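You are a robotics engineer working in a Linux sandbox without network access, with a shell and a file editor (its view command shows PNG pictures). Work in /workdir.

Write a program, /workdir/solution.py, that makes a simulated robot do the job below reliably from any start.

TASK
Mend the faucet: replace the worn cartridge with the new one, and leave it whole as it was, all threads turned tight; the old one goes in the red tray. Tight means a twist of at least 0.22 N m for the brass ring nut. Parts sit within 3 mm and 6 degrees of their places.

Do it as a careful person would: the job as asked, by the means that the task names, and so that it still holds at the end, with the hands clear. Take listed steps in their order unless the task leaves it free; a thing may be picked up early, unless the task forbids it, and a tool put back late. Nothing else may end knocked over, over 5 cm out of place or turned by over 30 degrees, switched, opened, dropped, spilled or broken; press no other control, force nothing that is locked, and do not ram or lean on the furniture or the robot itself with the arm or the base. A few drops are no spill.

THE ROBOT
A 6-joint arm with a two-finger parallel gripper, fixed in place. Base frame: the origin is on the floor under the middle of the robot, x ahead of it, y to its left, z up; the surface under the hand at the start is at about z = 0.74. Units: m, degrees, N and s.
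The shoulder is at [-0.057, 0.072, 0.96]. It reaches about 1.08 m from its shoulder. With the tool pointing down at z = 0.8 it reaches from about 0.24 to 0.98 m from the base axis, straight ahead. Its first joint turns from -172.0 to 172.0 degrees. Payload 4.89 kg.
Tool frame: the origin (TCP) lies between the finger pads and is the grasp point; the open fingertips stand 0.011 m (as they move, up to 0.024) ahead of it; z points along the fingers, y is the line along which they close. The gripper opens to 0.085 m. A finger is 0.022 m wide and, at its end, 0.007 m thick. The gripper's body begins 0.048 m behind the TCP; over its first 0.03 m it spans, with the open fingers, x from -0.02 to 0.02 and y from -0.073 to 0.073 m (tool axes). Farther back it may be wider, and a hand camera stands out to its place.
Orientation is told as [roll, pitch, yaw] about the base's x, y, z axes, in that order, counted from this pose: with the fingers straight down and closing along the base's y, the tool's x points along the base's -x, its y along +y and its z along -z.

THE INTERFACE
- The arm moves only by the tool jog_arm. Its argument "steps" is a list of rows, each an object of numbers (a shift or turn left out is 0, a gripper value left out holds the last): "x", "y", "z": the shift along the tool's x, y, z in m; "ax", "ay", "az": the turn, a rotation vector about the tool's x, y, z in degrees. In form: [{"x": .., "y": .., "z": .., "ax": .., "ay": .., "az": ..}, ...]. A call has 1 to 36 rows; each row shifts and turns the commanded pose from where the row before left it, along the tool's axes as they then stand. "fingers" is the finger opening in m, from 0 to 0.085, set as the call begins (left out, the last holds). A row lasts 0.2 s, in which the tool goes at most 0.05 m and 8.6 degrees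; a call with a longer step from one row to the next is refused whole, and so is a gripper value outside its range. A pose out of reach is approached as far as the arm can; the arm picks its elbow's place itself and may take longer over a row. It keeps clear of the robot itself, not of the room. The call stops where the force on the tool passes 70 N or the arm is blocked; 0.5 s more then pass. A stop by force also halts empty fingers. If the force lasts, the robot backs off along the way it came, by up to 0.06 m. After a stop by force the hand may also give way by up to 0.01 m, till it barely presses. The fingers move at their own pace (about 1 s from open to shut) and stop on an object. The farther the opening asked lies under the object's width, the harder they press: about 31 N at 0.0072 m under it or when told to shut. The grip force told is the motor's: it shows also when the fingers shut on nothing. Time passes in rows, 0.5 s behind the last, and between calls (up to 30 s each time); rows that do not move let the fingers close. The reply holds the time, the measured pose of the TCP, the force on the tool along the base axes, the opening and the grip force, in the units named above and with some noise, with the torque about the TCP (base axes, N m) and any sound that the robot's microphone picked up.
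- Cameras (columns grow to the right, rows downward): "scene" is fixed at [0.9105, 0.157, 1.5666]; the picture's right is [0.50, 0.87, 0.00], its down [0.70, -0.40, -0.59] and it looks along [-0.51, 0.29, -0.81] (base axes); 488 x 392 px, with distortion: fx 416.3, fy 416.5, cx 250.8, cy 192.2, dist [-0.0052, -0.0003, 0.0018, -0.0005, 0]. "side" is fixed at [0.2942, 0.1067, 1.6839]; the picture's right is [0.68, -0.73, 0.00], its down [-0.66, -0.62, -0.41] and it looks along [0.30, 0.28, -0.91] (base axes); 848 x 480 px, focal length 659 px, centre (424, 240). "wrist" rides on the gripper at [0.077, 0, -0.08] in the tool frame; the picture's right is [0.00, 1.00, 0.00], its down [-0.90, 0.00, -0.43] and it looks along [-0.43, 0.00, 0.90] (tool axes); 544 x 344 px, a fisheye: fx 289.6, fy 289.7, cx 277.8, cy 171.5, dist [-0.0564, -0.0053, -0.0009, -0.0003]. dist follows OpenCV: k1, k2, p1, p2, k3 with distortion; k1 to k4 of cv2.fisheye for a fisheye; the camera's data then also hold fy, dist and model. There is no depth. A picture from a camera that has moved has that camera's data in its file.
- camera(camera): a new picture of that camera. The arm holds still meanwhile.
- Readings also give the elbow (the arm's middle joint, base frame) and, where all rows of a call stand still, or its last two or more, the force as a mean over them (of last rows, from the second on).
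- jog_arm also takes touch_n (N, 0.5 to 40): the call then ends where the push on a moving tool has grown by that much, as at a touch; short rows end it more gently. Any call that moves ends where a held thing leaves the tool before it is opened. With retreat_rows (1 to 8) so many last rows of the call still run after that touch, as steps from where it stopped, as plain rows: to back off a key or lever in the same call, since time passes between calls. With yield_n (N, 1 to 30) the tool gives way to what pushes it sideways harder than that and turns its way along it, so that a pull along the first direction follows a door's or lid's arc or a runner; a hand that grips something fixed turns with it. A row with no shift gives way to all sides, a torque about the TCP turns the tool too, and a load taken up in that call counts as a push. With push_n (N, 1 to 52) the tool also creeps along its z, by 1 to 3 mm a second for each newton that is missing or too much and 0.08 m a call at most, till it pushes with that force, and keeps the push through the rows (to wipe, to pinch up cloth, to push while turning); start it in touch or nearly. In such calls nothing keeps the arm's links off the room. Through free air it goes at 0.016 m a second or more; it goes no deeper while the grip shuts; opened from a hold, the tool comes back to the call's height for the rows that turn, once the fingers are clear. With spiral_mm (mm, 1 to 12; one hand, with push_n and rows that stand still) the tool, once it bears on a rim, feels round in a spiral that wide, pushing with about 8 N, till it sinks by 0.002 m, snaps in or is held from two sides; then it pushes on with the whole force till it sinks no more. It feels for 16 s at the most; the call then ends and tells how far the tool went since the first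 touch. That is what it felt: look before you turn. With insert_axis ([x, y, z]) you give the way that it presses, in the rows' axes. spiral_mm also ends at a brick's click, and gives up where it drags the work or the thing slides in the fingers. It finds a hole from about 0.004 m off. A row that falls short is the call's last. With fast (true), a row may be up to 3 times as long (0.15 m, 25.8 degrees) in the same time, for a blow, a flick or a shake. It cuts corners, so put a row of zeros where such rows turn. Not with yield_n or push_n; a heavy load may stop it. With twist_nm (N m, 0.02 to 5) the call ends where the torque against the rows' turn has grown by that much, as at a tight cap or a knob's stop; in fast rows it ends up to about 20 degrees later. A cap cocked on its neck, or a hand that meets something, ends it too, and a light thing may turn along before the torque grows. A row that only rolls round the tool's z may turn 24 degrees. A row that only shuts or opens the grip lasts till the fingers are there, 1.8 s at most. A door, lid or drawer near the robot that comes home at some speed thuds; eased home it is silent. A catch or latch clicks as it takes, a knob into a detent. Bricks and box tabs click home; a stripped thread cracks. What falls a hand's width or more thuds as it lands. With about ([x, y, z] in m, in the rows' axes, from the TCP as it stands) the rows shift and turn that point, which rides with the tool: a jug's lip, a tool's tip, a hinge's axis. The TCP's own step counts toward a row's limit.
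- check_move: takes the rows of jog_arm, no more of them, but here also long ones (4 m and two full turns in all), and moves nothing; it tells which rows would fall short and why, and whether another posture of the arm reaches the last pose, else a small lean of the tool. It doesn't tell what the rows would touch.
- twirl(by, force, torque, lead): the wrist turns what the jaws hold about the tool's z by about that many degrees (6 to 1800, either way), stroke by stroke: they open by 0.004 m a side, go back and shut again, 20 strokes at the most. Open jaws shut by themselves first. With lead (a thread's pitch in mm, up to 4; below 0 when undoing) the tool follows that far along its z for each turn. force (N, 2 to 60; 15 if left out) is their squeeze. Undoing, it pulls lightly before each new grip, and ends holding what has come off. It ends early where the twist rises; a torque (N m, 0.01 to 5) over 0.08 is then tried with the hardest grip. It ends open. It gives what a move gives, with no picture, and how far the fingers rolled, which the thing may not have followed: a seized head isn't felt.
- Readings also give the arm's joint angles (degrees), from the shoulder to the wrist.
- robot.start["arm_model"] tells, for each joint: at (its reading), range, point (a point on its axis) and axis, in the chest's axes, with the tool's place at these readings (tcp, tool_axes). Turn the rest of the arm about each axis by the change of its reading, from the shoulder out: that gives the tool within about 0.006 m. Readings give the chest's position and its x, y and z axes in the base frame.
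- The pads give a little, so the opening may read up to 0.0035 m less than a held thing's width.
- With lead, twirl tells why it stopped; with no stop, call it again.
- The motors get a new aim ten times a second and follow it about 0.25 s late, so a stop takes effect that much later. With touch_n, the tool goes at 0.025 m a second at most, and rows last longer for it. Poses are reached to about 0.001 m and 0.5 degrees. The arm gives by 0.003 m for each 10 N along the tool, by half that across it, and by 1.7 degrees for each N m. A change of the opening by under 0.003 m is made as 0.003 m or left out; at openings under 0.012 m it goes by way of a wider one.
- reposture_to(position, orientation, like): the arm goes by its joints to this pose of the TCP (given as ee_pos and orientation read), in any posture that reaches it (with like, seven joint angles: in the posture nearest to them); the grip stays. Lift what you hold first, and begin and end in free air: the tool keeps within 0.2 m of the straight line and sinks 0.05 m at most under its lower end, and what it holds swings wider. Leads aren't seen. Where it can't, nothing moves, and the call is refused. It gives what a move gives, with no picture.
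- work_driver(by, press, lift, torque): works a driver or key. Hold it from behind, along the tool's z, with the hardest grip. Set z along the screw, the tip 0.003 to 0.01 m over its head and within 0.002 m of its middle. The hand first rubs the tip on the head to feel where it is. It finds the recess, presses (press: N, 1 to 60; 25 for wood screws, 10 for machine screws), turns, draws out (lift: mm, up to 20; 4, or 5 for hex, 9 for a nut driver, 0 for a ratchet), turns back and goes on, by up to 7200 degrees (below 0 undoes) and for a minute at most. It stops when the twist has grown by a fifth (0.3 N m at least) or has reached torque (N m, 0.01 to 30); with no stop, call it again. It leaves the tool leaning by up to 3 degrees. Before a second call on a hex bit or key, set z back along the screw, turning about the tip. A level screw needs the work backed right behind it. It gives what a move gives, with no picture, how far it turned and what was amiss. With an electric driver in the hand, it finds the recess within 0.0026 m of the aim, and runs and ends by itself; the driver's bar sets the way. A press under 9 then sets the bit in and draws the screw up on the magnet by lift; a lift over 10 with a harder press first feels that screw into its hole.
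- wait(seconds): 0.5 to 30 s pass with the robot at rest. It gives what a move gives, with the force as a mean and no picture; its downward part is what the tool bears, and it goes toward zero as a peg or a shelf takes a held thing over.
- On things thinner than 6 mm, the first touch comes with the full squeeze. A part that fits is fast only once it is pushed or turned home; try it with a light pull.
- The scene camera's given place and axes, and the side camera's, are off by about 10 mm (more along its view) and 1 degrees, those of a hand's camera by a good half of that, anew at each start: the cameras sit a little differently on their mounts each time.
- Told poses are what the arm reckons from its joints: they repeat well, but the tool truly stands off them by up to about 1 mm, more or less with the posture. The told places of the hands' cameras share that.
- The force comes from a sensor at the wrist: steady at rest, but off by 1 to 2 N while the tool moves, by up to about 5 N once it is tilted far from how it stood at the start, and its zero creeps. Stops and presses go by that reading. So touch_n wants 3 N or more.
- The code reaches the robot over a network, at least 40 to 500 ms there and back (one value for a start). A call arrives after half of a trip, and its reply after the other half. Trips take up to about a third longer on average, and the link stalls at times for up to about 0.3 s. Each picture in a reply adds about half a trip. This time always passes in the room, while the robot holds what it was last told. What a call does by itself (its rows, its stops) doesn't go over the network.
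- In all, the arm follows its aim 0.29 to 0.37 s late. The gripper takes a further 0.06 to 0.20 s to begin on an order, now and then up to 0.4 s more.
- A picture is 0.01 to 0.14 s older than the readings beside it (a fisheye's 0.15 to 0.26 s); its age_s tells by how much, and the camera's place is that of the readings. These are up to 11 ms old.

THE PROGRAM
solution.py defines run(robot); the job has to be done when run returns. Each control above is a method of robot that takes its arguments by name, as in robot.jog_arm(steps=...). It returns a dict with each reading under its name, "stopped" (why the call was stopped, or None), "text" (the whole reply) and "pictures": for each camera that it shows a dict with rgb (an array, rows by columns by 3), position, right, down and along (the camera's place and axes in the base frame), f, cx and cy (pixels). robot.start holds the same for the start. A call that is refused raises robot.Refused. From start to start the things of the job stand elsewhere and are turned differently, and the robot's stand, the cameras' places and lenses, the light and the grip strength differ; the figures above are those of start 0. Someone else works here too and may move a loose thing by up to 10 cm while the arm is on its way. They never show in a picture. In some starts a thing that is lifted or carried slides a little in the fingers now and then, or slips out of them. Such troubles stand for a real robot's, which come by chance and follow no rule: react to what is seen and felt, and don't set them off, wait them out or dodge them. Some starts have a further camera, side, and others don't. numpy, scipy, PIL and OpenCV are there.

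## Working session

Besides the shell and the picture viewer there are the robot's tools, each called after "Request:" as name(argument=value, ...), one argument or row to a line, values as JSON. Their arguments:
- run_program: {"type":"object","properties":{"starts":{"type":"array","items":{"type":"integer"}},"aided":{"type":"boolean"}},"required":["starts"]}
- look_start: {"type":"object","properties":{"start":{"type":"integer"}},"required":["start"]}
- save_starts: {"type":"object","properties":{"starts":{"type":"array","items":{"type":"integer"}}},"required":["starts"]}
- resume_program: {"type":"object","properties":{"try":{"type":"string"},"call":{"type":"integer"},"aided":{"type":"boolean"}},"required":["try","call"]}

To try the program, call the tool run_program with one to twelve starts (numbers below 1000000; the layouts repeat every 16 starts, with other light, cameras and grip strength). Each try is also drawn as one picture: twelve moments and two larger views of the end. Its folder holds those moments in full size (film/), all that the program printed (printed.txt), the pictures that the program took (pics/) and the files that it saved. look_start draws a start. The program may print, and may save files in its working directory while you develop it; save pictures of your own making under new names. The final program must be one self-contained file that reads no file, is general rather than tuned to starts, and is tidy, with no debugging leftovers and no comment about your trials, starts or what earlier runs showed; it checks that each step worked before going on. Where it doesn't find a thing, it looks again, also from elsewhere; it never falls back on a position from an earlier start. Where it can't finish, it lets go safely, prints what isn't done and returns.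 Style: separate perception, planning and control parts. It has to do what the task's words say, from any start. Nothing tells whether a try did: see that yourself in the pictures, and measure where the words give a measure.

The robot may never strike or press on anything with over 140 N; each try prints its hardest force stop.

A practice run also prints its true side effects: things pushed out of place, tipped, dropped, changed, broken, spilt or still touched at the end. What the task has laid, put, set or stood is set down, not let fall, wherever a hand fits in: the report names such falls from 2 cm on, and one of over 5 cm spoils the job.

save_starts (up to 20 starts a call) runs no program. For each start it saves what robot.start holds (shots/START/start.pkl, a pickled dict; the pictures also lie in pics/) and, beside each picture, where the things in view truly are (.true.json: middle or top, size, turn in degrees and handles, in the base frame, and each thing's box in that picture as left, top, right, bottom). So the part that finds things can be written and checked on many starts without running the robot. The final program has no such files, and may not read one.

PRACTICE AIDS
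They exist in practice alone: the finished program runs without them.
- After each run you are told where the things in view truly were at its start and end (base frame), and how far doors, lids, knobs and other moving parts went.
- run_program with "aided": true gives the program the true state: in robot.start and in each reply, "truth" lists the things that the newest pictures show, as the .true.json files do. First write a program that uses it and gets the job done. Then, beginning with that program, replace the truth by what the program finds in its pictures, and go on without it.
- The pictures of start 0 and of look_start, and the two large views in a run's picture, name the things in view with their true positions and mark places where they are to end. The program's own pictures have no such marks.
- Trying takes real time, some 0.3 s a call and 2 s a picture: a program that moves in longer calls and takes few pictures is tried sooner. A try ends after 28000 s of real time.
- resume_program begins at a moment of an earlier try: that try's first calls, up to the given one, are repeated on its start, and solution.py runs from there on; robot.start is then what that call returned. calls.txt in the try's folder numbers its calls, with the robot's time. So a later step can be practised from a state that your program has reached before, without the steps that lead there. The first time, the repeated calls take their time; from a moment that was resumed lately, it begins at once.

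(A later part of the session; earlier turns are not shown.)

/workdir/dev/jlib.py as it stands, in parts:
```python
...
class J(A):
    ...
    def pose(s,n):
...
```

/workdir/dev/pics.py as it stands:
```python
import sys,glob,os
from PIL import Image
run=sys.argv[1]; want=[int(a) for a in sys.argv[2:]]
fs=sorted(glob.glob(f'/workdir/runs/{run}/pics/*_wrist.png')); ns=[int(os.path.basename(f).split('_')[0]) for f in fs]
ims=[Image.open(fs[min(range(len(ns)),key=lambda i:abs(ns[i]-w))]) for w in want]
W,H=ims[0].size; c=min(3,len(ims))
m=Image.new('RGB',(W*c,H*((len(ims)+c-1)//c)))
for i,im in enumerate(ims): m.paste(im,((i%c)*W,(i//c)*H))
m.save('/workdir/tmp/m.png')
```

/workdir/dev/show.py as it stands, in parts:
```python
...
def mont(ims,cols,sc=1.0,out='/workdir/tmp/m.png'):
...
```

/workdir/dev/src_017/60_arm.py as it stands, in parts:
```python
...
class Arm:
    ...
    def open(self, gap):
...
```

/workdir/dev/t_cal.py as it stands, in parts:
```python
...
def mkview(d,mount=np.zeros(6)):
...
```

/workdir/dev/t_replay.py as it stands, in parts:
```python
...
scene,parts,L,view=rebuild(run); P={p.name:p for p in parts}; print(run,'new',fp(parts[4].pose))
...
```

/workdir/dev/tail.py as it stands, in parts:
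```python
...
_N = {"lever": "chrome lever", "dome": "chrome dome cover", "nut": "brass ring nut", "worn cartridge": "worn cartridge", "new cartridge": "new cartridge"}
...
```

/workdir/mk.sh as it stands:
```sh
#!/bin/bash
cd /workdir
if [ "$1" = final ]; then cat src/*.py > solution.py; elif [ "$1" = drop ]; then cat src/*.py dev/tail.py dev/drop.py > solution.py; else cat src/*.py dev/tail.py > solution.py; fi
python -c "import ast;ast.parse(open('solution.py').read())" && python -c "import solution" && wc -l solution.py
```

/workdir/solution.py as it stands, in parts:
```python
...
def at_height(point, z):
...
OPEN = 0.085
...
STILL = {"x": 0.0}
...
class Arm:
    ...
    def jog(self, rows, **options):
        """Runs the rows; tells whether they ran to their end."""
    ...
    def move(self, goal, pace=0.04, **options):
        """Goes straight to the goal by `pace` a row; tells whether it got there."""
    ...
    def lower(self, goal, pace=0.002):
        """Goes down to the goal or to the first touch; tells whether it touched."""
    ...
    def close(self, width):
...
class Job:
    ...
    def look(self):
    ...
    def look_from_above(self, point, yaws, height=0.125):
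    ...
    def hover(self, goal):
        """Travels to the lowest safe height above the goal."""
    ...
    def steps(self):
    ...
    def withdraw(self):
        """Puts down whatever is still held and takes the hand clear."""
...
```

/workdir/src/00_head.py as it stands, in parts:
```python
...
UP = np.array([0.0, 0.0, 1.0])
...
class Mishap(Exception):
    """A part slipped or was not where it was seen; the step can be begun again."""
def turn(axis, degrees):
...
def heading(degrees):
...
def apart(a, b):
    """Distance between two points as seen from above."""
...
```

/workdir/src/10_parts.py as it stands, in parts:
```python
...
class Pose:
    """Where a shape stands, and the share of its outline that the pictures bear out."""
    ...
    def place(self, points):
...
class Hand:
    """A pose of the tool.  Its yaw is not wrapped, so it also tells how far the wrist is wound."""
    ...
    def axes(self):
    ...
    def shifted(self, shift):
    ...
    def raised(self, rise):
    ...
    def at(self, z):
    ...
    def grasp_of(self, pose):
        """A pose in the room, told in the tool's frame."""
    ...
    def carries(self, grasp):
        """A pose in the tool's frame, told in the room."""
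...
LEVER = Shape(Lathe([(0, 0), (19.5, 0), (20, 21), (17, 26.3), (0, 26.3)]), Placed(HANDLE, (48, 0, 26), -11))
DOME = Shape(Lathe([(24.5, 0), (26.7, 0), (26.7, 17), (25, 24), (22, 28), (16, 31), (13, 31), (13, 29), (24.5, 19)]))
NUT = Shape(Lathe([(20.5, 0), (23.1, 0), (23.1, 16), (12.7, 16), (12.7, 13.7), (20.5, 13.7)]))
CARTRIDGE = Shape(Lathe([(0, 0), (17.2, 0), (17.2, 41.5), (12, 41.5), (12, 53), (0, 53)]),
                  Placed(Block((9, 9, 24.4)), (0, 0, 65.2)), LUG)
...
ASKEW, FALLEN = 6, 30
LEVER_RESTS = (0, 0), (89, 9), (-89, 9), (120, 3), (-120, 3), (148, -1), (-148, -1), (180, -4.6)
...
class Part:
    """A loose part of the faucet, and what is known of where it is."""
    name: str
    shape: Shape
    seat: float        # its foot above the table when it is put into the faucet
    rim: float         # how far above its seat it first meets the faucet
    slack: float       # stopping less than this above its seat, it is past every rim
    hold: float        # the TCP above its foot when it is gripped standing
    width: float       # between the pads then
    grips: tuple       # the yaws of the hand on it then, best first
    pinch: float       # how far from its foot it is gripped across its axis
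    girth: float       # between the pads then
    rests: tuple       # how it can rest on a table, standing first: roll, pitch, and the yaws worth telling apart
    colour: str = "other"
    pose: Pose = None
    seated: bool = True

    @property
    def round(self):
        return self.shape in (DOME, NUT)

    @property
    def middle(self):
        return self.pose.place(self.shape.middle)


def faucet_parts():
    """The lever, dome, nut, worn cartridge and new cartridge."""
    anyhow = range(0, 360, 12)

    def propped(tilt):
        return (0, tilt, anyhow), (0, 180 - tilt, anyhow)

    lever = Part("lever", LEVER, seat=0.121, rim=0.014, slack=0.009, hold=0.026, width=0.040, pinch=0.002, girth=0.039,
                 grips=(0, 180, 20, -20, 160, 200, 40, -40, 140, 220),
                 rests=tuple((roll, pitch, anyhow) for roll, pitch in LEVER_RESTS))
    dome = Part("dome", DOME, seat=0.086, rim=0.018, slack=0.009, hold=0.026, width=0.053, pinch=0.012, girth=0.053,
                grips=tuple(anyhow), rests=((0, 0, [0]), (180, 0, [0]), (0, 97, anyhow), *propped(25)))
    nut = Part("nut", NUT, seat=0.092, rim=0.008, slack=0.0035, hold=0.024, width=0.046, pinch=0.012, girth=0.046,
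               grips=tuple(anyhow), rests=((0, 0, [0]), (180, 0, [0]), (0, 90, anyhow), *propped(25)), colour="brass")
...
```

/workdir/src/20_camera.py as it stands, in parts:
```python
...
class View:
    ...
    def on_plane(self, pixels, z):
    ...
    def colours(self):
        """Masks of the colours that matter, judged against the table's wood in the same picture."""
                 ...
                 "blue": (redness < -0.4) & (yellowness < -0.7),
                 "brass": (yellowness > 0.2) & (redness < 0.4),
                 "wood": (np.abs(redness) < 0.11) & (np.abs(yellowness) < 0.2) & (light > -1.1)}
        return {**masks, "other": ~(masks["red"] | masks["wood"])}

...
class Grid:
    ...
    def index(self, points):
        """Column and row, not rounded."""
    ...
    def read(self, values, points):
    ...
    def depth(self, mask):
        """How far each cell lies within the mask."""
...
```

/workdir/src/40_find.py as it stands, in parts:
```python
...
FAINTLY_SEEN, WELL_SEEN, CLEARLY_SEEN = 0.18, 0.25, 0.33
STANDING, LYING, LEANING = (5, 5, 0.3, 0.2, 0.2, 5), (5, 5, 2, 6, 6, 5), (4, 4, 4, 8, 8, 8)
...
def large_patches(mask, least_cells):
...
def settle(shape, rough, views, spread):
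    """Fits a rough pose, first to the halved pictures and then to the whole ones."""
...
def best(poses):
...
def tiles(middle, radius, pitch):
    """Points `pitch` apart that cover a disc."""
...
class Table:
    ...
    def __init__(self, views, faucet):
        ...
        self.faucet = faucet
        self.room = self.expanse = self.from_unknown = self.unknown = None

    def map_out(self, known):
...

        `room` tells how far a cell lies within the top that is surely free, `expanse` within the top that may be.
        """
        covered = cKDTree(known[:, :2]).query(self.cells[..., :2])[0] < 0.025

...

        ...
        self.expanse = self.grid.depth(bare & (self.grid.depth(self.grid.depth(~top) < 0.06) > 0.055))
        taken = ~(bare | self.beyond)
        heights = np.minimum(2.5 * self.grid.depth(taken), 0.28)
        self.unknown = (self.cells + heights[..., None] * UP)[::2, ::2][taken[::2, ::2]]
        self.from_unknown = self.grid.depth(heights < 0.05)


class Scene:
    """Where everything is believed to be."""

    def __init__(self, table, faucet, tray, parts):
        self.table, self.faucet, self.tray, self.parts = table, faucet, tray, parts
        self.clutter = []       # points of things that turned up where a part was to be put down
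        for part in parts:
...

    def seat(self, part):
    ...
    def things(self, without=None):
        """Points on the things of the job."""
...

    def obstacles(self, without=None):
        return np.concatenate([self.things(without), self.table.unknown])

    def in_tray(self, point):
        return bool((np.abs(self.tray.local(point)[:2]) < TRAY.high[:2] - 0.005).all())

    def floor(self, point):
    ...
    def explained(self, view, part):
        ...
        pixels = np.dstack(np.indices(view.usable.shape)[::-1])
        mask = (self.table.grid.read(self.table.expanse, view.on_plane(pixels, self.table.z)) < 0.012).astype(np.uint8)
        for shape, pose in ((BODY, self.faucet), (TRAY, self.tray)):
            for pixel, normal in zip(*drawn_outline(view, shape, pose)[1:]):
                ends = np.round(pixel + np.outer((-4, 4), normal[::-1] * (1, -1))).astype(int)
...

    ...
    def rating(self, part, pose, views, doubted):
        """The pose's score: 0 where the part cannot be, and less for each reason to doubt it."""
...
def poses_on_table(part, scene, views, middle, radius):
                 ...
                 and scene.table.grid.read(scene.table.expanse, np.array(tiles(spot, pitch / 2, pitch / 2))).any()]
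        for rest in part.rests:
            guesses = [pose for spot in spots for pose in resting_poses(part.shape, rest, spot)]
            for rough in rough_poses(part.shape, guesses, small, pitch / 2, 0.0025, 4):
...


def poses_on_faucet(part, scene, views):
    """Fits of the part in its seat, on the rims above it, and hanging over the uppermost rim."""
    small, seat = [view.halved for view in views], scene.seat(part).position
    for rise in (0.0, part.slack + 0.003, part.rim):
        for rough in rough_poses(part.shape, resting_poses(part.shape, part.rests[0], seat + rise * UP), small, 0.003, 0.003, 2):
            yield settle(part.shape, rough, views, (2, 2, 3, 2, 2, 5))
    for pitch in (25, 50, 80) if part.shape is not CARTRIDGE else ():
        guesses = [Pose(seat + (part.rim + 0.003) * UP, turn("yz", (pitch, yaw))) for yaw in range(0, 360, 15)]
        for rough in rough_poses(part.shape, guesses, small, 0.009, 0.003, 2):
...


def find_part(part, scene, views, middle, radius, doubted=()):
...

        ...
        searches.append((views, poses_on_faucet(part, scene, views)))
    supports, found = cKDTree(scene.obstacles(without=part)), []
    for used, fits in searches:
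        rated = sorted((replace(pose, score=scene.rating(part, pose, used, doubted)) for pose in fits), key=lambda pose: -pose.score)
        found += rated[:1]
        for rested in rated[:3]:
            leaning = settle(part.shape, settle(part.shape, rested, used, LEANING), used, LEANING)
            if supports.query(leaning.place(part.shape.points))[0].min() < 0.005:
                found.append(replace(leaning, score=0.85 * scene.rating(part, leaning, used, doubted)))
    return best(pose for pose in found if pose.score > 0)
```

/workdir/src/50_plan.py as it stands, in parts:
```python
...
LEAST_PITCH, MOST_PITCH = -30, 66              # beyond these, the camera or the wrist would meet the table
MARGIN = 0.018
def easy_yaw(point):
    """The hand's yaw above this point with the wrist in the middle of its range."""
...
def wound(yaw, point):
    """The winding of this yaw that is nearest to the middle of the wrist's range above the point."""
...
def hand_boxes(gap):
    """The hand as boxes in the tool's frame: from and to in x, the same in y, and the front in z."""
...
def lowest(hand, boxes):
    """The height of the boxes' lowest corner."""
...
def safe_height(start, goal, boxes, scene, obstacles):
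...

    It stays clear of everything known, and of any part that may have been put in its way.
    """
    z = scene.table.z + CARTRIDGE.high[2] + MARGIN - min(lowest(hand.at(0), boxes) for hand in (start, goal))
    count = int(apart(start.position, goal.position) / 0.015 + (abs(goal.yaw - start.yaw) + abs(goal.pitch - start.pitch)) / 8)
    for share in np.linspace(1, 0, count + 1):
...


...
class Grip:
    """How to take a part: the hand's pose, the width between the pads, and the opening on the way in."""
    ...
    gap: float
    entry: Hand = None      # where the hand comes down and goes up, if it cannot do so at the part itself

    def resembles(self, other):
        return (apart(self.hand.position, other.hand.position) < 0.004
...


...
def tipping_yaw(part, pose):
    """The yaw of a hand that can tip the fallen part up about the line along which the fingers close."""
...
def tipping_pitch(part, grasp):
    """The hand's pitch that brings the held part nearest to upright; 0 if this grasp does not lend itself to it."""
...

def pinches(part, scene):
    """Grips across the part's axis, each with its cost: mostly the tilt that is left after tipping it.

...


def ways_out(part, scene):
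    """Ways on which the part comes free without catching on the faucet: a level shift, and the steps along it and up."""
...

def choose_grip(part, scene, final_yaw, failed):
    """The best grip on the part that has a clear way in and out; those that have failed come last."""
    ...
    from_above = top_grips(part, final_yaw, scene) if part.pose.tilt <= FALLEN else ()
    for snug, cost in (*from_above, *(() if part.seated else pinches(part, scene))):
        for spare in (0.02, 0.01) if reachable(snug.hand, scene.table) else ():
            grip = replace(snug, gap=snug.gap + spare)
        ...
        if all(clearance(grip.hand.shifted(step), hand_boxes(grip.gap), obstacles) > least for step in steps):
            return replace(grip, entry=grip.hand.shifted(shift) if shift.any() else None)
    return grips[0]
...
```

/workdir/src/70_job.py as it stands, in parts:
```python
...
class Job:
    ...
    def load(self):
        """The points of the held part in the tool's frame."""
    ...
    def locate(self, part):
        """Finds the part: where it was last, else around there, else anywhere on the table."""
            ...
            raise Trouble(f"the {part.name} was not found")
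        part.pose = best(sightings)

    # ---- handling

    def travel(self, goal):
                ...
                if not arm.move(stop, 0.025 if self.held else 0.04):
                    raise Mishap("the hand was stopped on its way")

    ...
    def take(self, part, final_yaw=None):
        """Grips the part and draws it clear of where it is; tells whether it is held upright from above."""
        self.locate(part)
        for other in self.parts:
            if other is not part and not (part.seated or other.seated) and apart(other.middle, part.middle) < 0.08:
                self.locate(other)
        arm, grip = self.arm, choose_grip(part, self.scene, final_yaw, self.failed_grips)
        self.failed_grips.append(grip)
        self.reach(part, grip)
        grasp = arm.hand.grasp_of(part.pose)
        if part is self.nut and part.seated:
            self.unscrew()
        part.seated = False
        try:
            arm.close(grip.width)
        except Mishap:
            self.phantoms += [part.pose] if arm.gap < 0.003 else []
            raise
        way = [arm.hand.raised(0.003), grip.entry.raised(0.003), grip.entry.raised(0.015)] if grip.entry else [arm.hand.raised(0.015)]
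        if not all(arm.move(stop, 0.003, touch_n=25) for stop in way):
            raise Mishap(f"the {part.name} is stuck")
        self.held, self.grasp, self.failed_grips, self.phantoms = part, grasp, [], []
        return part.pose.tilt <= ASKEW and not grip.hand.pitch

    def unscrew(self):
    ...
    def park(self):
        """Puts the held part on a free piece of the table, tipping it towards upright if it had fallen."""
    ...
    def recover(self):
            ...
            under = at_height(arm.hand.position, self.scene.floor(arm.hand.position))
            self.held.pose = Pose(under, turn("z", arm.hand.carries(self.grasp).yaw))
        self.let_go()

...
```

View /workdir/tmp/m.png

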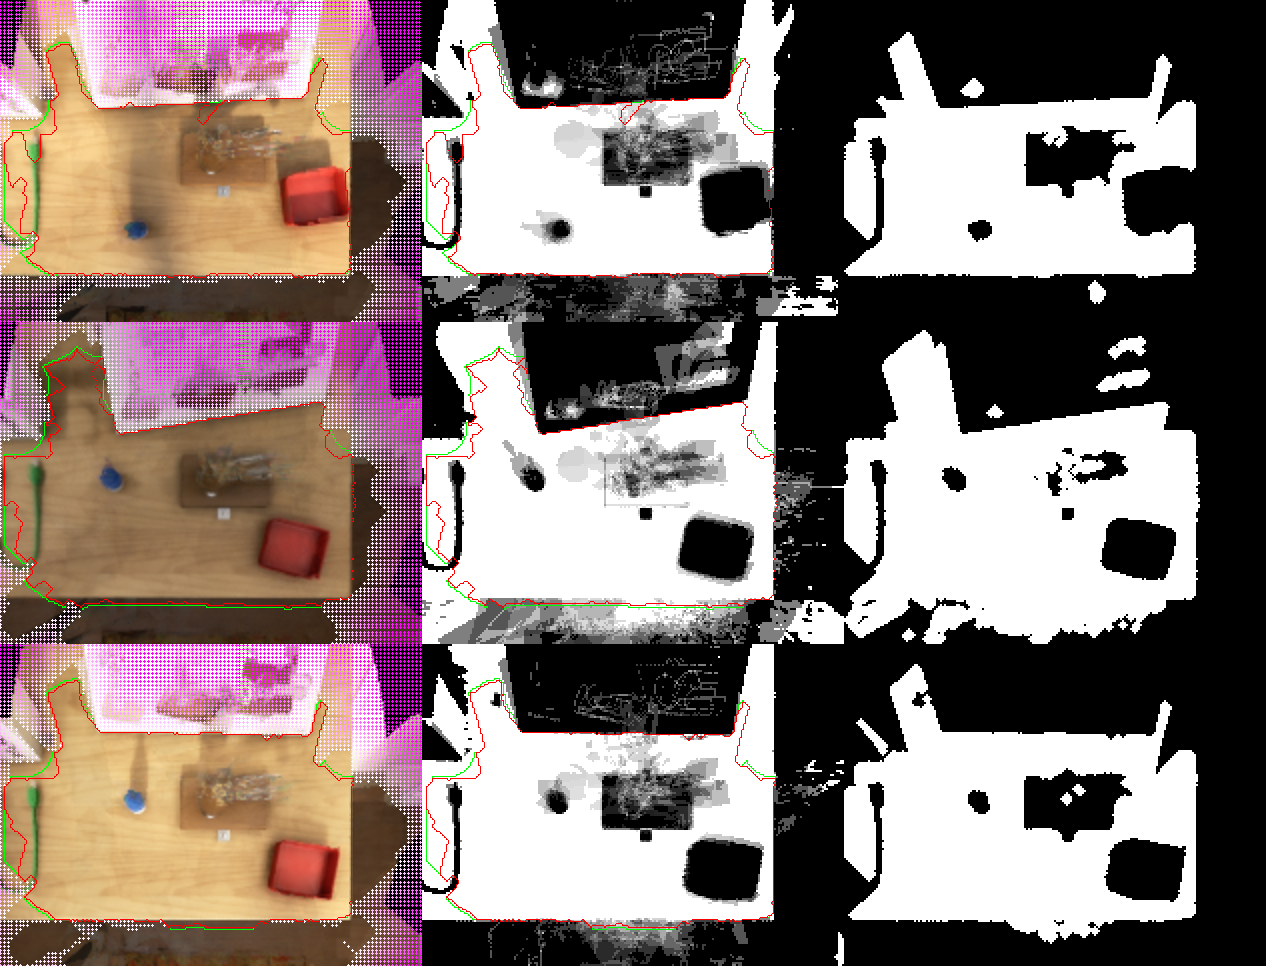

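```bash
cd /workdir; cp -r src dev/src_019; python - <<'EOF'
import re
def sub(f,a,b,n=1):
    s=open(f).read(); assert s.count(a)==n,(f,a,s.count(a)); open(f,'w').write(s.replace(a,b))
P='src/10_parts.py'
sub(P,'''    pinch: float       # how far from its foot it is gripped across its axis
    girth: float       # between the pads then
    rests: tuple       # how it can rest on a table, standing first: roll, pitch, and the yaws worth telling apart
    colour: str = "other"
    pose: Pose = None
    seated: bool = True
''','''    pinches: tuple     # where it can be gripped across its axis, best first: distance from its foot, and its girth there
    rests: tuple       # how it can rest on a table, standing first: roll, pitch, and the yaws worth telling apart
    leans: tuple = ()  # the same for resting against something
    colour: str = "other"
    pose: Pose = None
    seated: bool = True
    astray: bool = False        # it has slipped, and has not been seen clearly since
''')
s=open(P).read(); i=s.index('    lever = Part("lever"')
s=s[:i]+'''    lever = Part("lever", LEVER, seat=0.121, rim=0.014, slack=0.009, hold=0.026, width=0.040, pinches=((0.002, 0.039),),
                 grips=(0, 180, 20, -20, 160, 200, 40, -40, 140, 220),
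                 rests=tuple((roll, pitch, anyhow) for roll, pitch in LEVER_RESTS))
    dome = Part("dome", DOME, seat=0.086, rim=0.018, slack=0.009, hold=0.026, width=0.053, pinches=((0.012, 0.053),),
                grips=tuple(anyhow), rests=((0, 0, [0]), (180, 0, [0]), (0, 97, anyhow)), leans=propped(25))
    nut = Part("nut", NUT, seat=0.092, rim=0.008, slack=0.0035, hold=0.024, width=0.046, pinches=((0.012, 0.046),),
               grips=tuple(anyhow), rests=((0, 0, [0]), (180, 0, [0]), (0, 90, anyhow)), leans=propped(25), colour="brass")
    worn = Part("worn cartridge", CARTRIDGE, seat=0.059, rim=0.038, slack=0.007, hold=0.079, width=0.009,
                pinches=((0.022, 0.0344), (0.068, 0.011)), grips=(0, 90, 180, 270),
                rests=((0, 0, [0, 30, 60]), (0, 90, anyhow)), leans=propped(68))
    return lever, dome, nut, worn, replace(worn, name="new cartridge", colour="blue", seated=False)
'''
open(P,'w').write(s)
F='src/40_find.py'
sub(F,'''        self.room = self.expanse = self.from_unknown = self.unknown = None''','''        self.room = self.expanse = self.plain = self.from_unknown = self.unknown = None''')
sub(F,'''        `room` tells how far a cell lies within the top that is surely free, `expanse` within the top that may be.
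''','''        `room` tells how far a cell lies within the top that is surely free, `expanse` within the top that may be,
        and `plain` within the part of it on which no other thing lay.
''')
sub(F,'''        taken = ~(bare | self.beyond)
''','''        self.plain = self.grid.depth((self.expanse > 0) & (self.wood | ndimage.binary_fill_holes(covered)))
        taken = ~(bare | self.beyond)
''')
sub(F,'''self.table.grid.read(self.table.expanse, view.on_plane(pixels, self.table.z)) < 0.012''','''self.table.grid.read(self.table.plain, view.on_plane(pixels, self.table.z)) < 0.012''')
sub(F,'''    def obstacles(self, without=None):
        return np.concatenate([self.things(without), self.table.unknown])
''','''    def obstacles(self, without=None):
        """Points on everything that is or may be in the way; a part that has slipped may be caught on the faucet."""
        caught = [tiles(self.seat(part).place((part.rim + part.shape.high[2]) * UP), 0.06, 0.015)
                  for part in self.parts if part.astray and part is not without]
        return np.concatenate([self.things(without), self.table.unknown, *caught])
''')
sub(F,"        for rest in part.rests:\n            guesses","        for rest in part.rests + part.leans:\n            guesses")
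sub(F,'''    """Fits of the part in its seat, on the rims above it, and hanging over the uppermost rim."""''','''    """Fits of the part in its seat, stuck above it, and hanging over the uppermost rim."""''')
sub(F,"    for rise in (0.0, part.slack + 0.003, part.rim):\n","    for rise in np.linspace(0.0, part.rim, round(part.rim / 0.007) + 1):\n")
sub(F,"    for pitch in (25, 50, 80) if part.shape is not CARTRIDGE else ():\n        guesses = [Pose(seat + (part.rim + 0.003) * UP, turn(\"yz\", (pitch, yaw))) for yaw in range(0, 360, 15)]",
"    for pitch, rise in ((12, -0.008), (25, -0.003), (25, 0.003), (50, 0.003), (80, 0.003)):\n        guesses = [Pose(seat + (part.rim + rise) * UP, turn(\"yz\", (pitch, yaw))) for yaw in range(0, 360, 15)]")
sub(F,'''    supports, found = cKDTree(scene.obstacles(without=part)), []
    for used, fits in searches:
        rated = sorted((replace(pose, score=scene.rating(part, pose, used, doubted)) for pose in fits), key=lambda pose: -pose.score)
        found += rated[:1]
        for rested in rated[:3]:
            leaning = settle(part.shape, settle(part.shape, rested, used, LEANING), used, LEANING)
            if supports.query(leaning.place(part.shape.points))[0].min() < 0.005:
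                found.append(replace(leaning, score=0.85 * scene.rating(part, leaning, used, doubted)))
    return best(pose for pose in found if pose.score > 0)''','''    supports, found = cKDTree(scene.obstacles(without=part)), []

    def supported(pose):
        by_itself = any(abs(pose.tilt - Pose(middle, turn("xy", rest[:2])).tilt) < 10 for rest in part.rests)
        return by_itself or supports.query(pose.place(part.shape.points))[0].min() < 0.005

    for used, fits in searches:
        rated = [replace(pose, score=scene.rating(part, pose, used, doubted)) for pose in fits]
        for rested in sorted(rated, key=lambda pose: -pose.score)[:3]:
            leaning = settle(part.shape, settle(part.shape, rested, used, LEANING), used, LEANING)
            rated.append(replace(leaning, score=0.85 * scene.rating(part, leaning, used, doubted)))
        found += rated
    return best(pose for pose in found if pose.score > 0 and supported(pose))''')
EOF
cd dev; (timeout 570 python t_replay.py 019_start7 474 640 0.15 > ../tmp/p1.txt 2>&1; timeout 300 python t_replay.py 019_start5 1100 1260 0.1 >> ../tmp/p1.txt 2>&1 ) & timeout 570 python t_replay.py 019_start2 412 480 0.15 > ../tmp/p2.txt 2>&1;  timeout 300 python t_replay.py 019_start2 1650 1760 0.1 >> ../tmp/p2.txt 2>&1; wait; cat ../tmp/p1.txt ../tmp/p2.txt
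```

```text
019_start7 new [441.69 679.48 739.89] yaw -5 tilt 0 sc 0.47
488 new cartridge r0.03 old 0.21 => [587.89 679.15 821.11] yaw -2 tilt 5 sc 0.43 err 2 truetilt 6 7s
488 new cartridge r0.1 old 0.21 => [587.89 679.15 821.11] yaw -2 tilt 5 sc 0.43 err 2 truetilt 6 39s
524 new cartridge r0.14 old 0.26 => [587.87 678.44 822.84] yaw -1 tilt 6 sc 0.55 err 1 truetilt 6 33s
565 new cartridge r0.03 old 0.18 => [587.9  678.3  822.49] yaw -2 tilt 7 sc 0.51 err 1 truetilt 6 6s
565 new cartridge r0.1 old 0.18 => [587.9  678.3  822.49] yaw -2 tilt 7 sc 0.51 err 1 truetilt 6 39s
610 new cartridge r0.14 old 0.17 => [587.57 678.81 821.61] yaw 99 tilt 6 sc 0.42 err 3 truetilt 6 33s
019_start5 new [496.11 394.32 740.17] yaw 62 tilt 0 sc 0.46
1119 lever r0.03 old None => None err -1 truetilt 90 3s
1119 lever r0.1 old 0.14 => [579.13 468.63 768.15] yaw 80 tilt 121 sc 0.14 err 323 truetilt 90 29s
1186 lever r0.03 old 0.27 => [253.76 533.66 757.79] yaw -59 tilt 91 sc 0.31 err 46 truetilt 90 3s
1186 lever r0.1 old 0.27 => [253.76 533.66 757.79] yaw -59 tilt 91 sc 0.31 err 46 truetilt 90 22s
1252 lever r0.03 old 0.23 => [224.02 521.12 759.71] yaw -81 tilt 92 sc 0.29 err 51 truetilt 90 3s
1252 lever r0.1 old 0.26 => [221.07 530.01 758.81] yaw -81 tilt 91 sc 0.35 err 43 truetilt 90 22s
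019_start2 new [393.7  530.4  741.19] yaw 30 tilt 0 sc 0.28
420 worn cartridge r0.03 old 0.17 => [586.85 527.32 808.43] yaw 1 tilt 1 sc 0.18 err 23 truetilt 31 6s
420 worn cartridge r0.1 old 0.17 => [586.85 527.32 808.43] yaw 1 tilt 1 sc 0.18 err 23 truetilt 31 17s
444 worn cartridge r0.14 old 0.11 => [593.57 530.33 835.43] yaw -118 tilt 31 sc 0.26 err 3 truetilt 31 27s
471 worn cartridge r0.03 old 0.13 => [589.45 528.37 835.56] yaw -121 tilt 27 sc 0.22 err 5 truetilt 31 3s
471 worn cartridge r0.1 old 0.14 => [589.45 528.37 835.56] yaw -121 tilt 27 sc 0.22 err 5 truetilt 31 21s
019_start2 new [393.7  530.4  741.19] yaw 30 tilt 0 sc 0.28
1656 dome r0.03 old 0.38 => [468.4  507.36 772.09] yaw 1 tilt 178 sc 0.38 err 1 truetilt 180 2s
1665 lever r0.03 old 0.40 => [486.59 430.23 740.98] yaw 0 tilt 0 sc 0.40 err 1 truetilt 0 3s
1684 new cartridge r0.03 old 0.40 => [393.75 529.64 740.99] yaw 11 tilt 0 sc 0.40 err 2 truetilt 0 3s
1754 dome r0.03 old 0.38 => [388.12 452.48 771.74] yaw 1 tilt 178 sc 0.34 err 0 truetilt 180 2s
```

```bash
cd /workdir/dev; grep -n "def overlay" -A14 t_ov.py; python - <<'EOF'
from t_re import *
D=load('019_start5')
print([(c,round(d['t'])) for c,d in D['log'] if 1100<d['t']<1300])
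EOF
```

```text
18:def overlay(v,shape,p,R,half=0.05,size=400,mid=None):
19-    mid=p+R@((shape.low+shape.high)/2) if mid is None else mid
20-    c=v.project(mid); r=half*v.focal[0]/np.linalg.norm(mid-v.position); s=size/2/r
21-    M=np.array([[s,0,size/2-s*c[0]],[0,s,size/2-s*c[1]]]); im=cv2.warpAffine(v.rgb,M,(size,size),flags=cv2.INTER_CUBIC)
22-    P,T=shape.outline((v.position-p)@R)
23-    for u in v.project(p+P@R.T): cv2.circle(im,tuple(np.round((u*s+M[:,2])*8).astype(int).tolist()),9,(0,255,0),-1,cv2.LINE_AA,3)
24-    return im
25-if __name__=='__main__':
26-    run='012_start5'; m,z=calc(run); L=load(run); ims=[]
27-    def get(tag,k=0): return [d for t,d in L if t==tag][k]
28-    for tag,k,n,h in (('faucet',1,'lever',0.06),('survey',2,'lever',0.06),('hand_lever',0,'lever',0.04),('left_dome',0,'dome',0.04),('hand_dome',0,'dome',0.04),('survey',2,'dome',0.045),('left_nut',0,'nut',0.035),('hand_nut',0,'nut',0.035),('newview',1,'new',0.04),('newview',2,'new',0.04),('left_dome',0,'new',0.05)):
29-        d=get(tag,k); ims.append(overlay(mkview(d,m),SH[n],*tpose(d,n),half=h))
30-    d=get('survey',6); p,R=tpose(d,'dome'); ims.append(overlay(mkview(d,m),BOARD,at_height(p,0.74),R,half=0.1))
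31-    mont(ims,4)
[('457', 1115), ('459', 1119), ('461', 1147), ('463', 1150), ('465', 1182), ('467', 1186), ('469', 1209), ('471', 1216), ('473', 1249), ('475', 1252), ('477', 1272), ('479', 1276)]
```

```bash
cd /workdir/dev; python t_fp.py 019_start5 lever 467:0.1 475:0.1; cp ../tmp/m.png ../tmp/m1.png; python pics.py 019_start5 465 467 471 473 475 479
```

```text
467 0.1 TRUE [0.25, 0.545, 0.764] 143.0 90 => [220.85 529.65 759.56] yaw -81 tilt 91 sc 0.32 [242.25 503.38 755.13] 22s
475 0.1 TRUE [0.25, 0.545, 0.764] 143.0 90 => [221.11 529.95 758.86] yaw -81 tilt 91 sc 0.35 [242.38 503.52 754.74] 23s
```

View /workdir/tmp/m1.png

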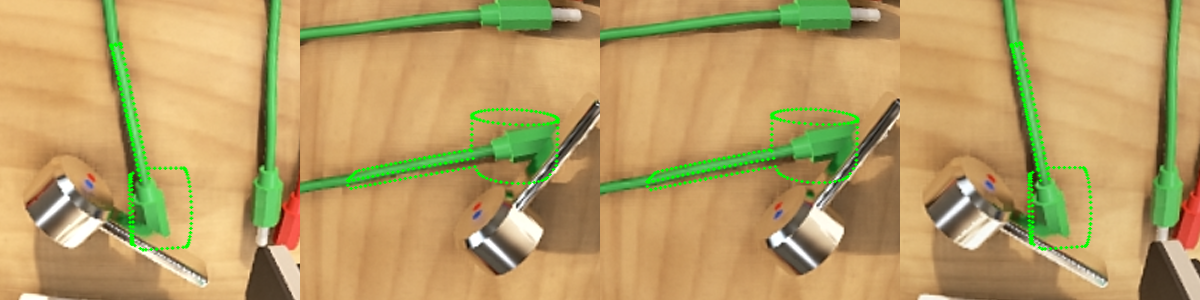

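View /workdir/tmp/m.png

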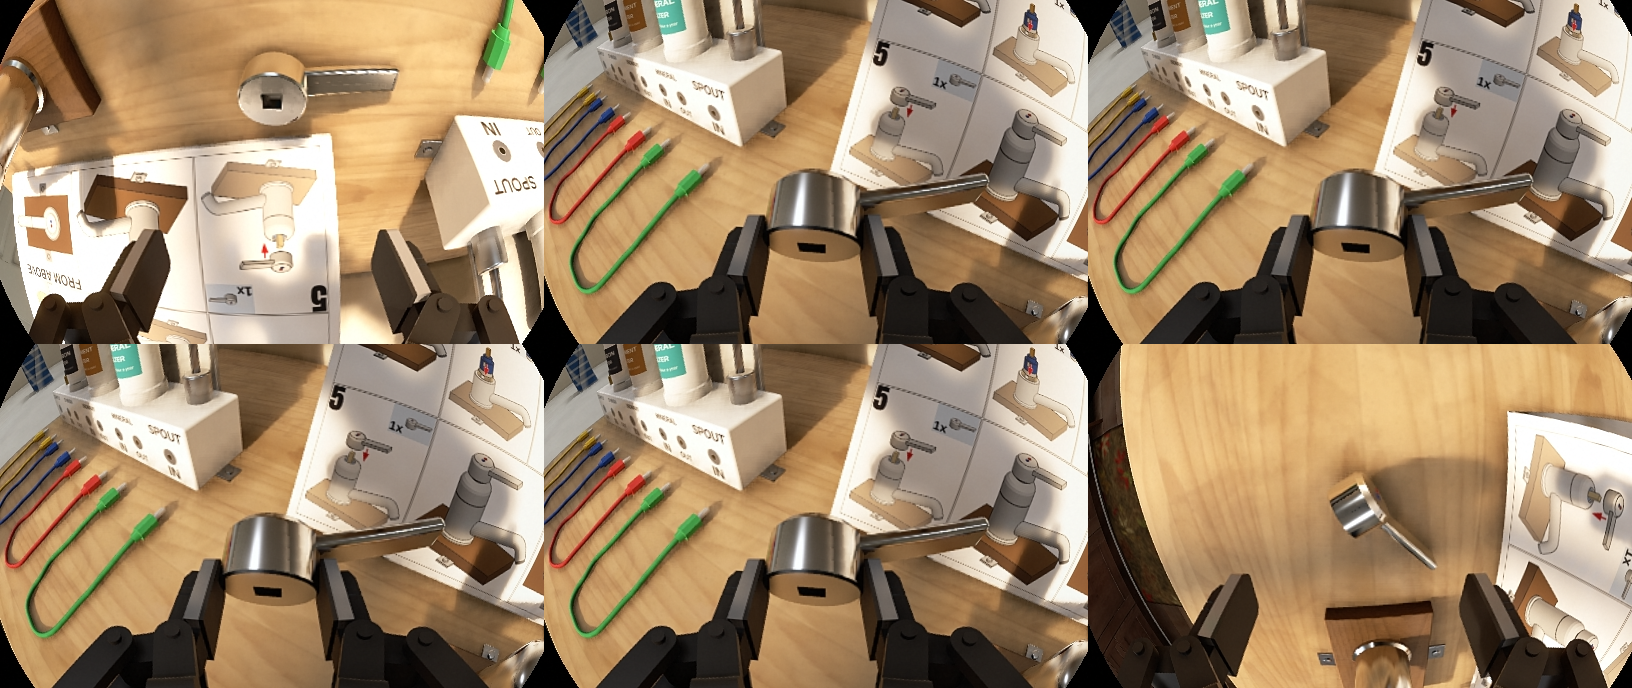

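```bash
cd /workdir; cat > dev/ed.py <<'EOF'
def sub(f,a,b,n=1):
    f='/workdir/src/'+f; s=open(f).read(); assert s.count(a)==n,(f,a,s.count(a)); open(f,'w').write(s.replace(a,b))
EOF
python - <<'EOF'
import sys; sys.path.insert(0,'dev')
from ed import sub
F='40_find.py'
sub(F,'''        self.room = self.expanse = self.plain = self.from_unknown = self.unknown = None''','''        self.room = self.expanse = self.from_unknown = self.unknown = None''')
sub(F,'''        `room` tells how far a cell lies within the top that is surely free, `expanse` within the top that may be,
        and `plain` within the part of it on which no other thing lay.
''','''        `room` tells how far a cell lies within the top that is surely free, `expanse` within the top that may be.
''')
sub(F,'''        self.plain = self.grid.depth((self.expanse > 0) & (self.wood | ndimage.binary_fill_holes(covered)))
''','')
sub(F,'''self.table.grid.read(self.table.plain, view.on_plane(pixels, self.table.z)) < 0.012).astype(np.uint8)
''','''self.table.grid.read(self.table.expanse, view.on_plane(pixels, self.table.z)) < 0.012).astype(np.uint8)
        mask |= ndimage.binary_dilation(large_patches(view.colours["green"], 150), iterations=3)
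''')
C='20_camera.py'
sub(C,'''                 "brass":''','''                 "green": (redness < -0.7) & (yellowness > -0.4),
                 "brass":''')
sub(C,'''~(masks["red"] | masks["wood"])''','''~(masks["red"] | masks["green"] | masks["wood"])''')
EOF
cd dev;  python t_fp.py 019_start5 lever 467:0.1 475:0.1 463:0.14 & python - <<'EOF'
from t_re import *
ims=[]
for run,call in (('019_start5',467),('019_start2',140),('019_start7',230),('019_start12',5),('019_start15',5),('019_start1',5)):
    D=load(run); L=[(c,d) for c,d in D['log'] if 'wrist' in d['pictures']]; c,d=min(L,key=lambda x:abs(int(x[0])-call))
    v=mkview(d); im=v.rgb.copy(); im[v.colours['green']]=(255,0,255); ims.append(im)
mont(ims,3,out='/workdir/tmp/m2.png')
EOF
wait
```

```text
467 0.1 TRUE [0.25, 0.545, 0.764] 143.0 90 => [287.92 545.17 763.77] yaw 143 tilt 113 sc 0.24 [254.47 550.94 759.88] 21s
475 0.1 TRUE [0.25, 0.545, 0.764] 143.0 90 => [285.37 545.32 754.72] yaw 143 tilt 81 sc 0.27 [251.51 549.93 755.06] 23s
463 0.14 TRUE [0.25, 0.545, 0.764] 143.0 90 => [276.51 426.7  768.71] yaw 123 tilt 122 sc 0.22 [272.84 459.28 759.06] 57s
```

View /workdir/tmp/m2.png

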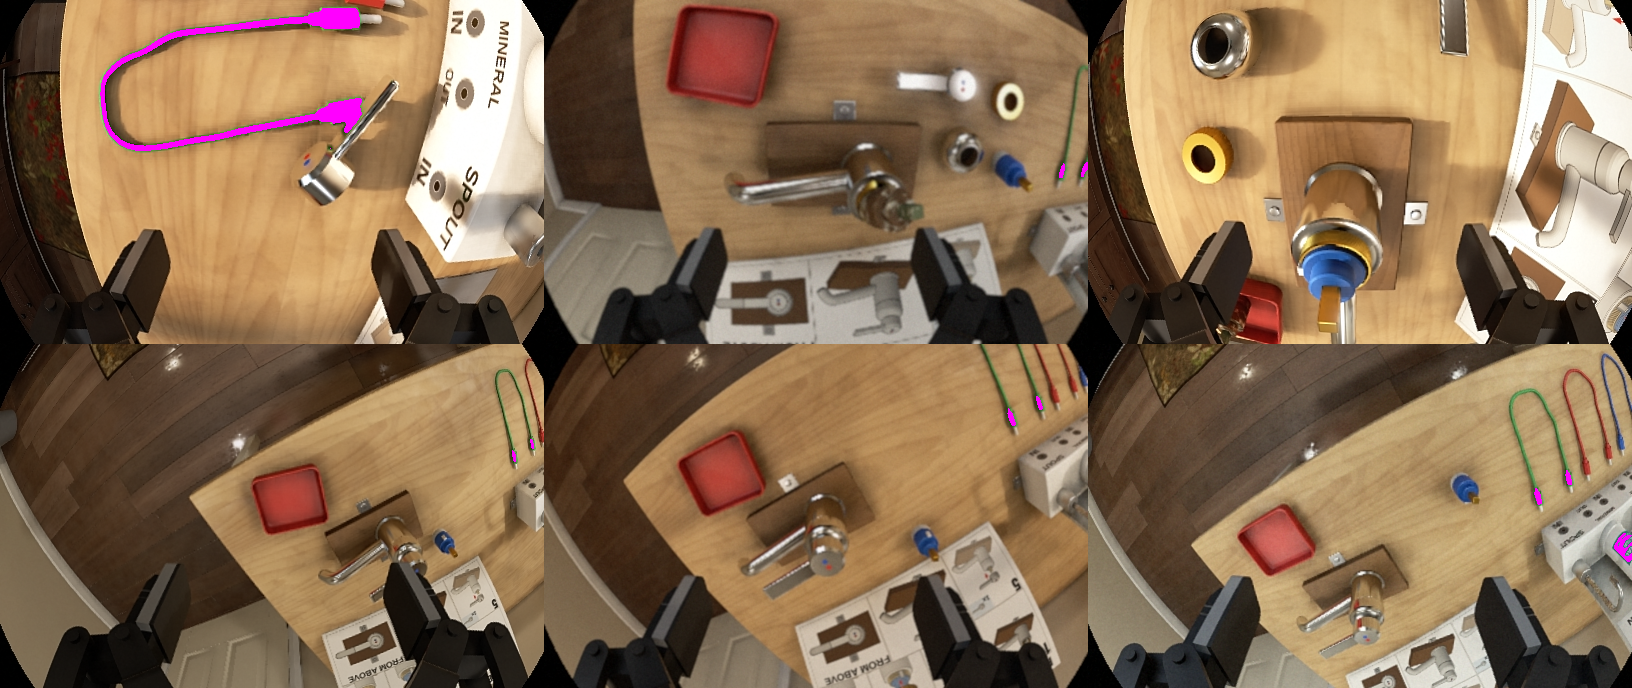

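```bash
cd /workdir; python - <<'EOF'
import sys; sys.path.insert(0,'dev')
from ed import sub
P='50_plan.py'
sub(P,'''    It stays clear of everything known, and of any part that may have been put in its way.
    """
    z = scene.table.z + CARTRIDGE.high[2] + MARGIN - min(lowest(hand.at(0), boxes) for hand in (start, goal))
''','''    It stays clear of everything known, of any part that may have been put in its way, and of what was poorly seen.
    """
    ends = (start, goal)
    least = 0.24 if any(scene.table.poorly_known(hand.position) for hand in ends) else CARTRIDGE.high[2] + MARGIN
    z = scene.table.z + least - min(lowest(hand.at(0), boxes) for hand in ends)
''')
sub(P,'''    entry: Hand = None      # where the hand comes down and goes up, if it cannot do so at the part itself
''','''    entry: Hand = None      # where the hand comes down and goes up, if it cannot do so at the part itself
    clear: bool = False     # whether it is sure to touch nothing on the way
''')
s=open('src/50_plan.py').read()
i=s.index('def pinches('); j=s.index('def ways_out(')
s=s[:i]+'''def pinches(part, scene, station, girth):
    """Grips across the part's axis at this distance from its foot, each with its cost: mostly the tilt left after tipping it.

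    For a part that stands they are a last resort, which brings it out of a far or narrow place.
    """
    place, fallen = part.pose.place(station * UP), part.pose.tilt > FALLEN
    floor = max(part.pose.place(part.shape.points)[:, 2].min(), scene.floor(place))
    for yaw in tipping_yaw(part, part.pose) + np.arange(0, 360, 15):
        askew = abs(heading(yaw + 90) @ part.pose.axes[:, 2])
        for pitch in range(LEAST_PITCH, MOST_PITCH, 15) if askew < 0.3 else ():
            hand = Hand(place, wound(yaw, place), pitch)
            hand.position = place - 0.012 * hand.axes[:, 2]
            beside = max(scene.floor(place + side * (girth / 2 + 0.015) * heading(yaw + 90)) for side in (-1, 1))
            ground = max(floor, beside if beside < place[2] - 0.003 else floor)
            hand = hand.raised(max(0.0, ground + 0.002 - lowest(hand, hand_boxes(girth))))
            grasp = hand.grasp_of(part.pose)
            tipped = replace(hand, pitch=tipping_pitch(part, grasp))
            left = tipped.carries(grasp).tilt
            useful = fallen and (tipped.pitch or not pitch or left < FALLEN)
            if fallen or pitch:
                cost = 10 * left + abs(hand.yaw - easy_yaw(place)) + 3 * max(pitch, 0) + 1500 * (not useful) + 1e4 * station
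                yield Grip(hand, girth, girth + 0.03 * askew), cost


'''+s[j:]
open('src/50_plan.py','w').write(s)
sub(P,'''    for snug, cost in (*from_above, *(() if part.seated else pinches(part, scene))):
''','''    across = () if part.seated else [pinches(part, scene, *pinch) for pinch in part.pinches]
    for snug, cost in itertools.chain(from_above, *across):
''')
sub(P,'''            return replace(grip, entry=grip.hand.shifted(shift) if shift.any() else None)''','''            return replace(grip, entry=grip.hand.shifted(shift) if shift.any() else None, clear=least > 0)''')
sub('40_find.py','''        self.from_unknown = self.grid.depth(heights < 0.05)

''','''        self.from_unknown = self.grid.depth(heights < 0.05)

    def poorly_known(self, point):
        """Whether the point lies near things that the first views showed only from afar."""
        return apart(point, self.faucet.position) > 0.28 and self.grid.read(self.from_unknown, point) < 0.14

''')
J='70_job.py'
sub(J,'''        part.pose = best(sightings)
''','''        part.pose = best(sightings)
        part.astray &= part.pose.score < CLEARLY_SEEN
''')
sub(J,'''                    raise Mishap("the hand was stopped on its way")''','''                    self.scene.clutter.append(np.array(tiles(arm.hand.position + 0.06 * UP, 0.1, 0.02)))
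                    raise Mishap("the hand was stopped on its way")''')
sub('40_find.py','''# points of things that turned up where a part was to be put down''','''# points of things that turned up in the way''')
sub(J,'''        self.locate(part)
        for other in self.parts:
            if other is not part and not (part.seated or other.seated) and apart(other.middle, part.middle) < 0.08:
                self.locate(other)
        arm, grip = self.arm, choose_grip(part, self.scene, final_yaw, self.failed_grips)
        self.failed_grips.append(grip)
''','''        self.locate(part)
        neighbours = [other for other in self.parts if other is not part and not (part.seated or other.seated)
                      and apart(other.middle, part.middle) < 0.08]
        for other in neighbours:
            self.locate(other)
        grip = choose_grip(part, self.scene, final_yaw, self.failed_grips)
        for other in () if grip.clear else sorted(neighbours, key=lambda other: apart(other.middle, part.middle)):
            aside = choose_grip(other, self.scene, None, self.failed_grips)
            if aside.clear and not self.scene.in_tray(other.middle):
                self.pick(other, aside)
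                self.park()
                raise Mishap(f"the {other.name} was in the way of the {part.name}")
        self.pick(part, grip)
        return part.pose.tilt <= ASKEW and not grip.hand.pitch

    def pick(self, part, grip):
        """Takes the part with this grip."""
        arm = self.arm
        self.failed_grips.append(grip)
''')
sub(J,'''        self.held, self.grasp, self.failed_grips, self.phantoms = part, grasp, [], []
        return part.pose.tilt <= ASKEW and not grip.hand.pitch
''','''        self.held, self.grasp, self.failed_grips, self.phantoms, part.astray = part, grasp, [], [], False
''')
sub(J,'''            self.held.pose = Pose(under, turn("z", arm.hand.carries(self.grasp).yaw))
''','''            self.held.pose, self.held.astray = Pose(under, turn("z", arm.hand.carries(self.grasp).yaw)), True
''')
EOF
./mk.sh; grep -n "\.pinch\b\|\.girth" src/*; sed -n '/def reach(/,/def unscrew/p' src/70_job.py; grep -n -E "^(51[5-9]|52[0-9]|54[0-5]) " runs/019_start2/calls.txt | cut -c1-200; head -5 runs/019_start2/calls.txt | cut -c1-200
```

```text
1781 solution.py
    def reach(self, part, grip):
        """Brings the open fingers round the part, after a last look at it."""
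        self.hover(grip.entry or grip.hand)
        now = fit_outline(part.shape, part.pose, [self.look()], STANDING, reaches=(4, 3, 2))
        if now.score < 0.7 * WELL_SEEN or apart(now.place(part.shape.middle), part.middle) > 0.003:
            raise Mishap(f"the {part.name} has moved")
        self.arm.open(grip.gap)
        if any(self.arm.lower(stop, 0.005) for stop in (grip.entry, grip.hand) if stop):
            raise Mishap(f"something is in the way of the {part.name}")
        self.arm.align(grip.hand)

    def take(self, part, final_yaw=None):
        """Grips the part and draws it clear of where it is; tells whether it is held upright from above."""
        self.locate(part)
        neighbours = [other for other in self.parts if other is not part and not (part.seated or other.seated)
                      and apart(other.middle, part.middle) < 0.08]
        for other in neighbours:
            self.locate(other)
        grip = choose_grip(part, self.scene, final_yaw, self.failed_grips)
        for other in () if grip.clear else sorted(neighbours, key=lambda other: apart(other.middle, part.middle)):
            aside = choose_grip(other, self.scene, None, self.failed_grips)
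            if aside.clear and not self.scene.in_tray(other.middle):
                self.pick(other, aside)
                self.park()
                raise Mishap(f"the {other.name} was in the way of the {part.name}")
        self.pick(part, grip)
        return part.pose.tilt <= ASKEW and not grip.hand.pitch

    def pick(self, part, grip):
        """Takes the part with this grip."""
        arm = self.arm
        self.failed_grips.append(grip)
        self.reach(part, grip)
        grasp = arm.hand.grasp_of(part.pose)
        if part is self.nut and part.seated:
            self.unscrew()
        part.seated = False
        try:
            arm.close(grip.width)
        except Mishap:
            self.phantoms += [part.pose] if arm.gap < 0.003 else []
            raise
        way = [arm.hand.raised(0.003), grip.entry.raised(0.003), grip.entry.raised(0.015)] if grip.entry else [arm.hand.raised(0.015)]
        if not all(arm.move(stop, 0.003, touch_n=25) for stop in way):
            raise Mishap(f"the {part.name} is stuck")
        self.held, self.grasp, self.failed_grips, self.phantoms, part.astray = part, grasp, [], [], False

    def unscrew(self):
515:515 1888.3 s jog_arm
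516:516 1890.0 s jog_arm
517:517 1891.8 s jog_arm
518:518 1893.5 s jog_arm
519:519 1895.2 s jog_arm
520:520 1898.3 s jog_arm
521:521 1900.7 s jog_arm
522:522 1901.3 s camera
523:523 1905.1 s jog_arm
524:524 1905.6 s camera
525:525 1916.9 s jog_arm
526:526 1919.0 s jog_arm
527:527 1919.5 s camera
528:528 1921.4 s jog_arm
529:529 1926.5 s jog_arm
540:540 1957.3 s jog_arm
541:541 1959.0 s jog_arm
542:542 1960.8 s jog_arm
543:543 1962.5 s jog_arm
544:544 1964.3 s jog_arm
545:545 1967.4 s jog_arm
1 0.2 s camera
2 0.9 s camera
3 4.7 s jog_arm
4 5.2 s camera
5 8.3 s jog_arm
```

```bash
cd /workdir; cat > dev/exp1.py <<'EOF'


def _run(robot):
    job = Job(robot); arm = job.arm
    for name, step in job.steps()[:3]: step()
    sc = job.scene; T = sc.table.z; dome = job.dome; spot = at_height(dome.middle, T); e = easy_yaw(spot)
    print('EXP dome', spot, 'easy', e)
    def truth():
        job.look_from_above(spot, [e]); t = _S['truth'][_N['dome']]; print('EXP truth', t['centre'], t['tilt']); return t
    def tip(p0, p1, yaw, h):
        t = truth(); c = np.array(t['centre'], float)
        if 10 < t['tilt'] < 170: return False
        c[2] = T + h
        g = Hand(c, yaw, p0); g.position = c - 0.012 * g.axes[:, 2]
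        job.hover(g); arm.open(0.073)
        print('EXP touch', arm.lower(g, 0.005), arm.hand.position[2] - T, g.position[2] - T)
        arm.close(0.053); arm.move(arm.hand.raised(0.06), 0.01)
        goal = Hand(spot + 0.09 * UP, yaw, p1); arm.move(goal, 0.02)
        arm.lower(goal.at(T + 0.01), 0.003); print('EXP', p0, p1, 'touch at', arm.hand.position[2] - T, arm.reading['ft_force'], arm.reading['ft_torque'])
        job.look(); robot.camera(camera='scene')
        arm.open(0.073); arm.jog([STILL] * 5); arm.move(arm.hand.raised(0.06), 0.02); arm.open(OPEN); return True
    for tilt in (50, 57, 64, 71):
        tip(60, 60 - tilt, e - 90, 0.014)
        if truth()['tilt'] > 10: print('EXP fell at', tilt); break
    else: tip(60, -35, e - 90, 0.014)
    for p0, p1 in ((70, -45), (72, -52), (74, -60)):
        if truth()['tilt'] < 170: break
        tip(p0, p1, e - 90, 0.022)
    truth()
    job.withdraw()
EOF
cat src/*.py dev/tail.py dev/exp1.py > solution.py
```

```text
(no output)
```

Request:
run_program(
  starts=[1],
  aided=true,
)

```text
start 1: the program ran to its end; ended at 182 s after 79 calls; force stops 0; side effects: none; picture: runs/020_start1/film.png
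truly, at the start (base frame, m): new cartridge middle [0.418, 0.548, 0.779], turned 148.0 degrees; chrome dome cover middle [0.637, 0.63, 0.841], turned 0.0 degrees; chrome lever middle [0.667, 0.63, 0.879], turned 0.0 degrees; red tray top [0.73, 0.482, 0.744], turned -2.0 degrees
truly, at the end (base frame, m): new cartridge middle [0.418, 0.548, 0.779], turned 148.0 degrees; chrome dome cover middle [0.507, 0.64, 0.755], turned 0.0 degrees; brass ring nut middle [0.637, 0.63, 0.836], turned 0.0 degrees; chrome lever middle [0.567, 0.73, 0.758], turned 0.0 degrees; worn cartridge middle [0.637, 0.629, 0.838], turned 0.0 degrees; red tray top [0.73, 0.482, 0.744], turned -2.0 degrees; green tube plug middle [0.292, 0.647, 0.748], turned 0.0 degrees; red tray middle [0.73, 0.482, 0.754], turned -2.0 degrees; green tube middle [0.252, 0.534, 0.744]; green tube plug middle [0.212, 0.647, 0.748], turned 0.0 degrees; faucet leaflet middle [0.623, 0.932, 0.873], turned 12.0 degrees; red tube plug middle [0.159, 0.647, 0.748], turned 0.0 degrees; red tube middle [0.119, 0.535, 0.744]; red tube plug middle [0.079, 0.647, 0.748], turned 0.0 degrees
                                                                                                                                                                                                                                                                                                                                                                                                                                                                                                                                                                                                                                                                                                                                                                                                                                                                                                                                                                                                                                                                                                                                                                                                                                                                                  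                                                                                                                                                                                                                                                                                                                                                                                                                                                                                                                                                                                                                                                                                                                                                                                                                                                                                                                                                                                                                                                                                                                                                                                                                                                                                                     . mishaps []
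```

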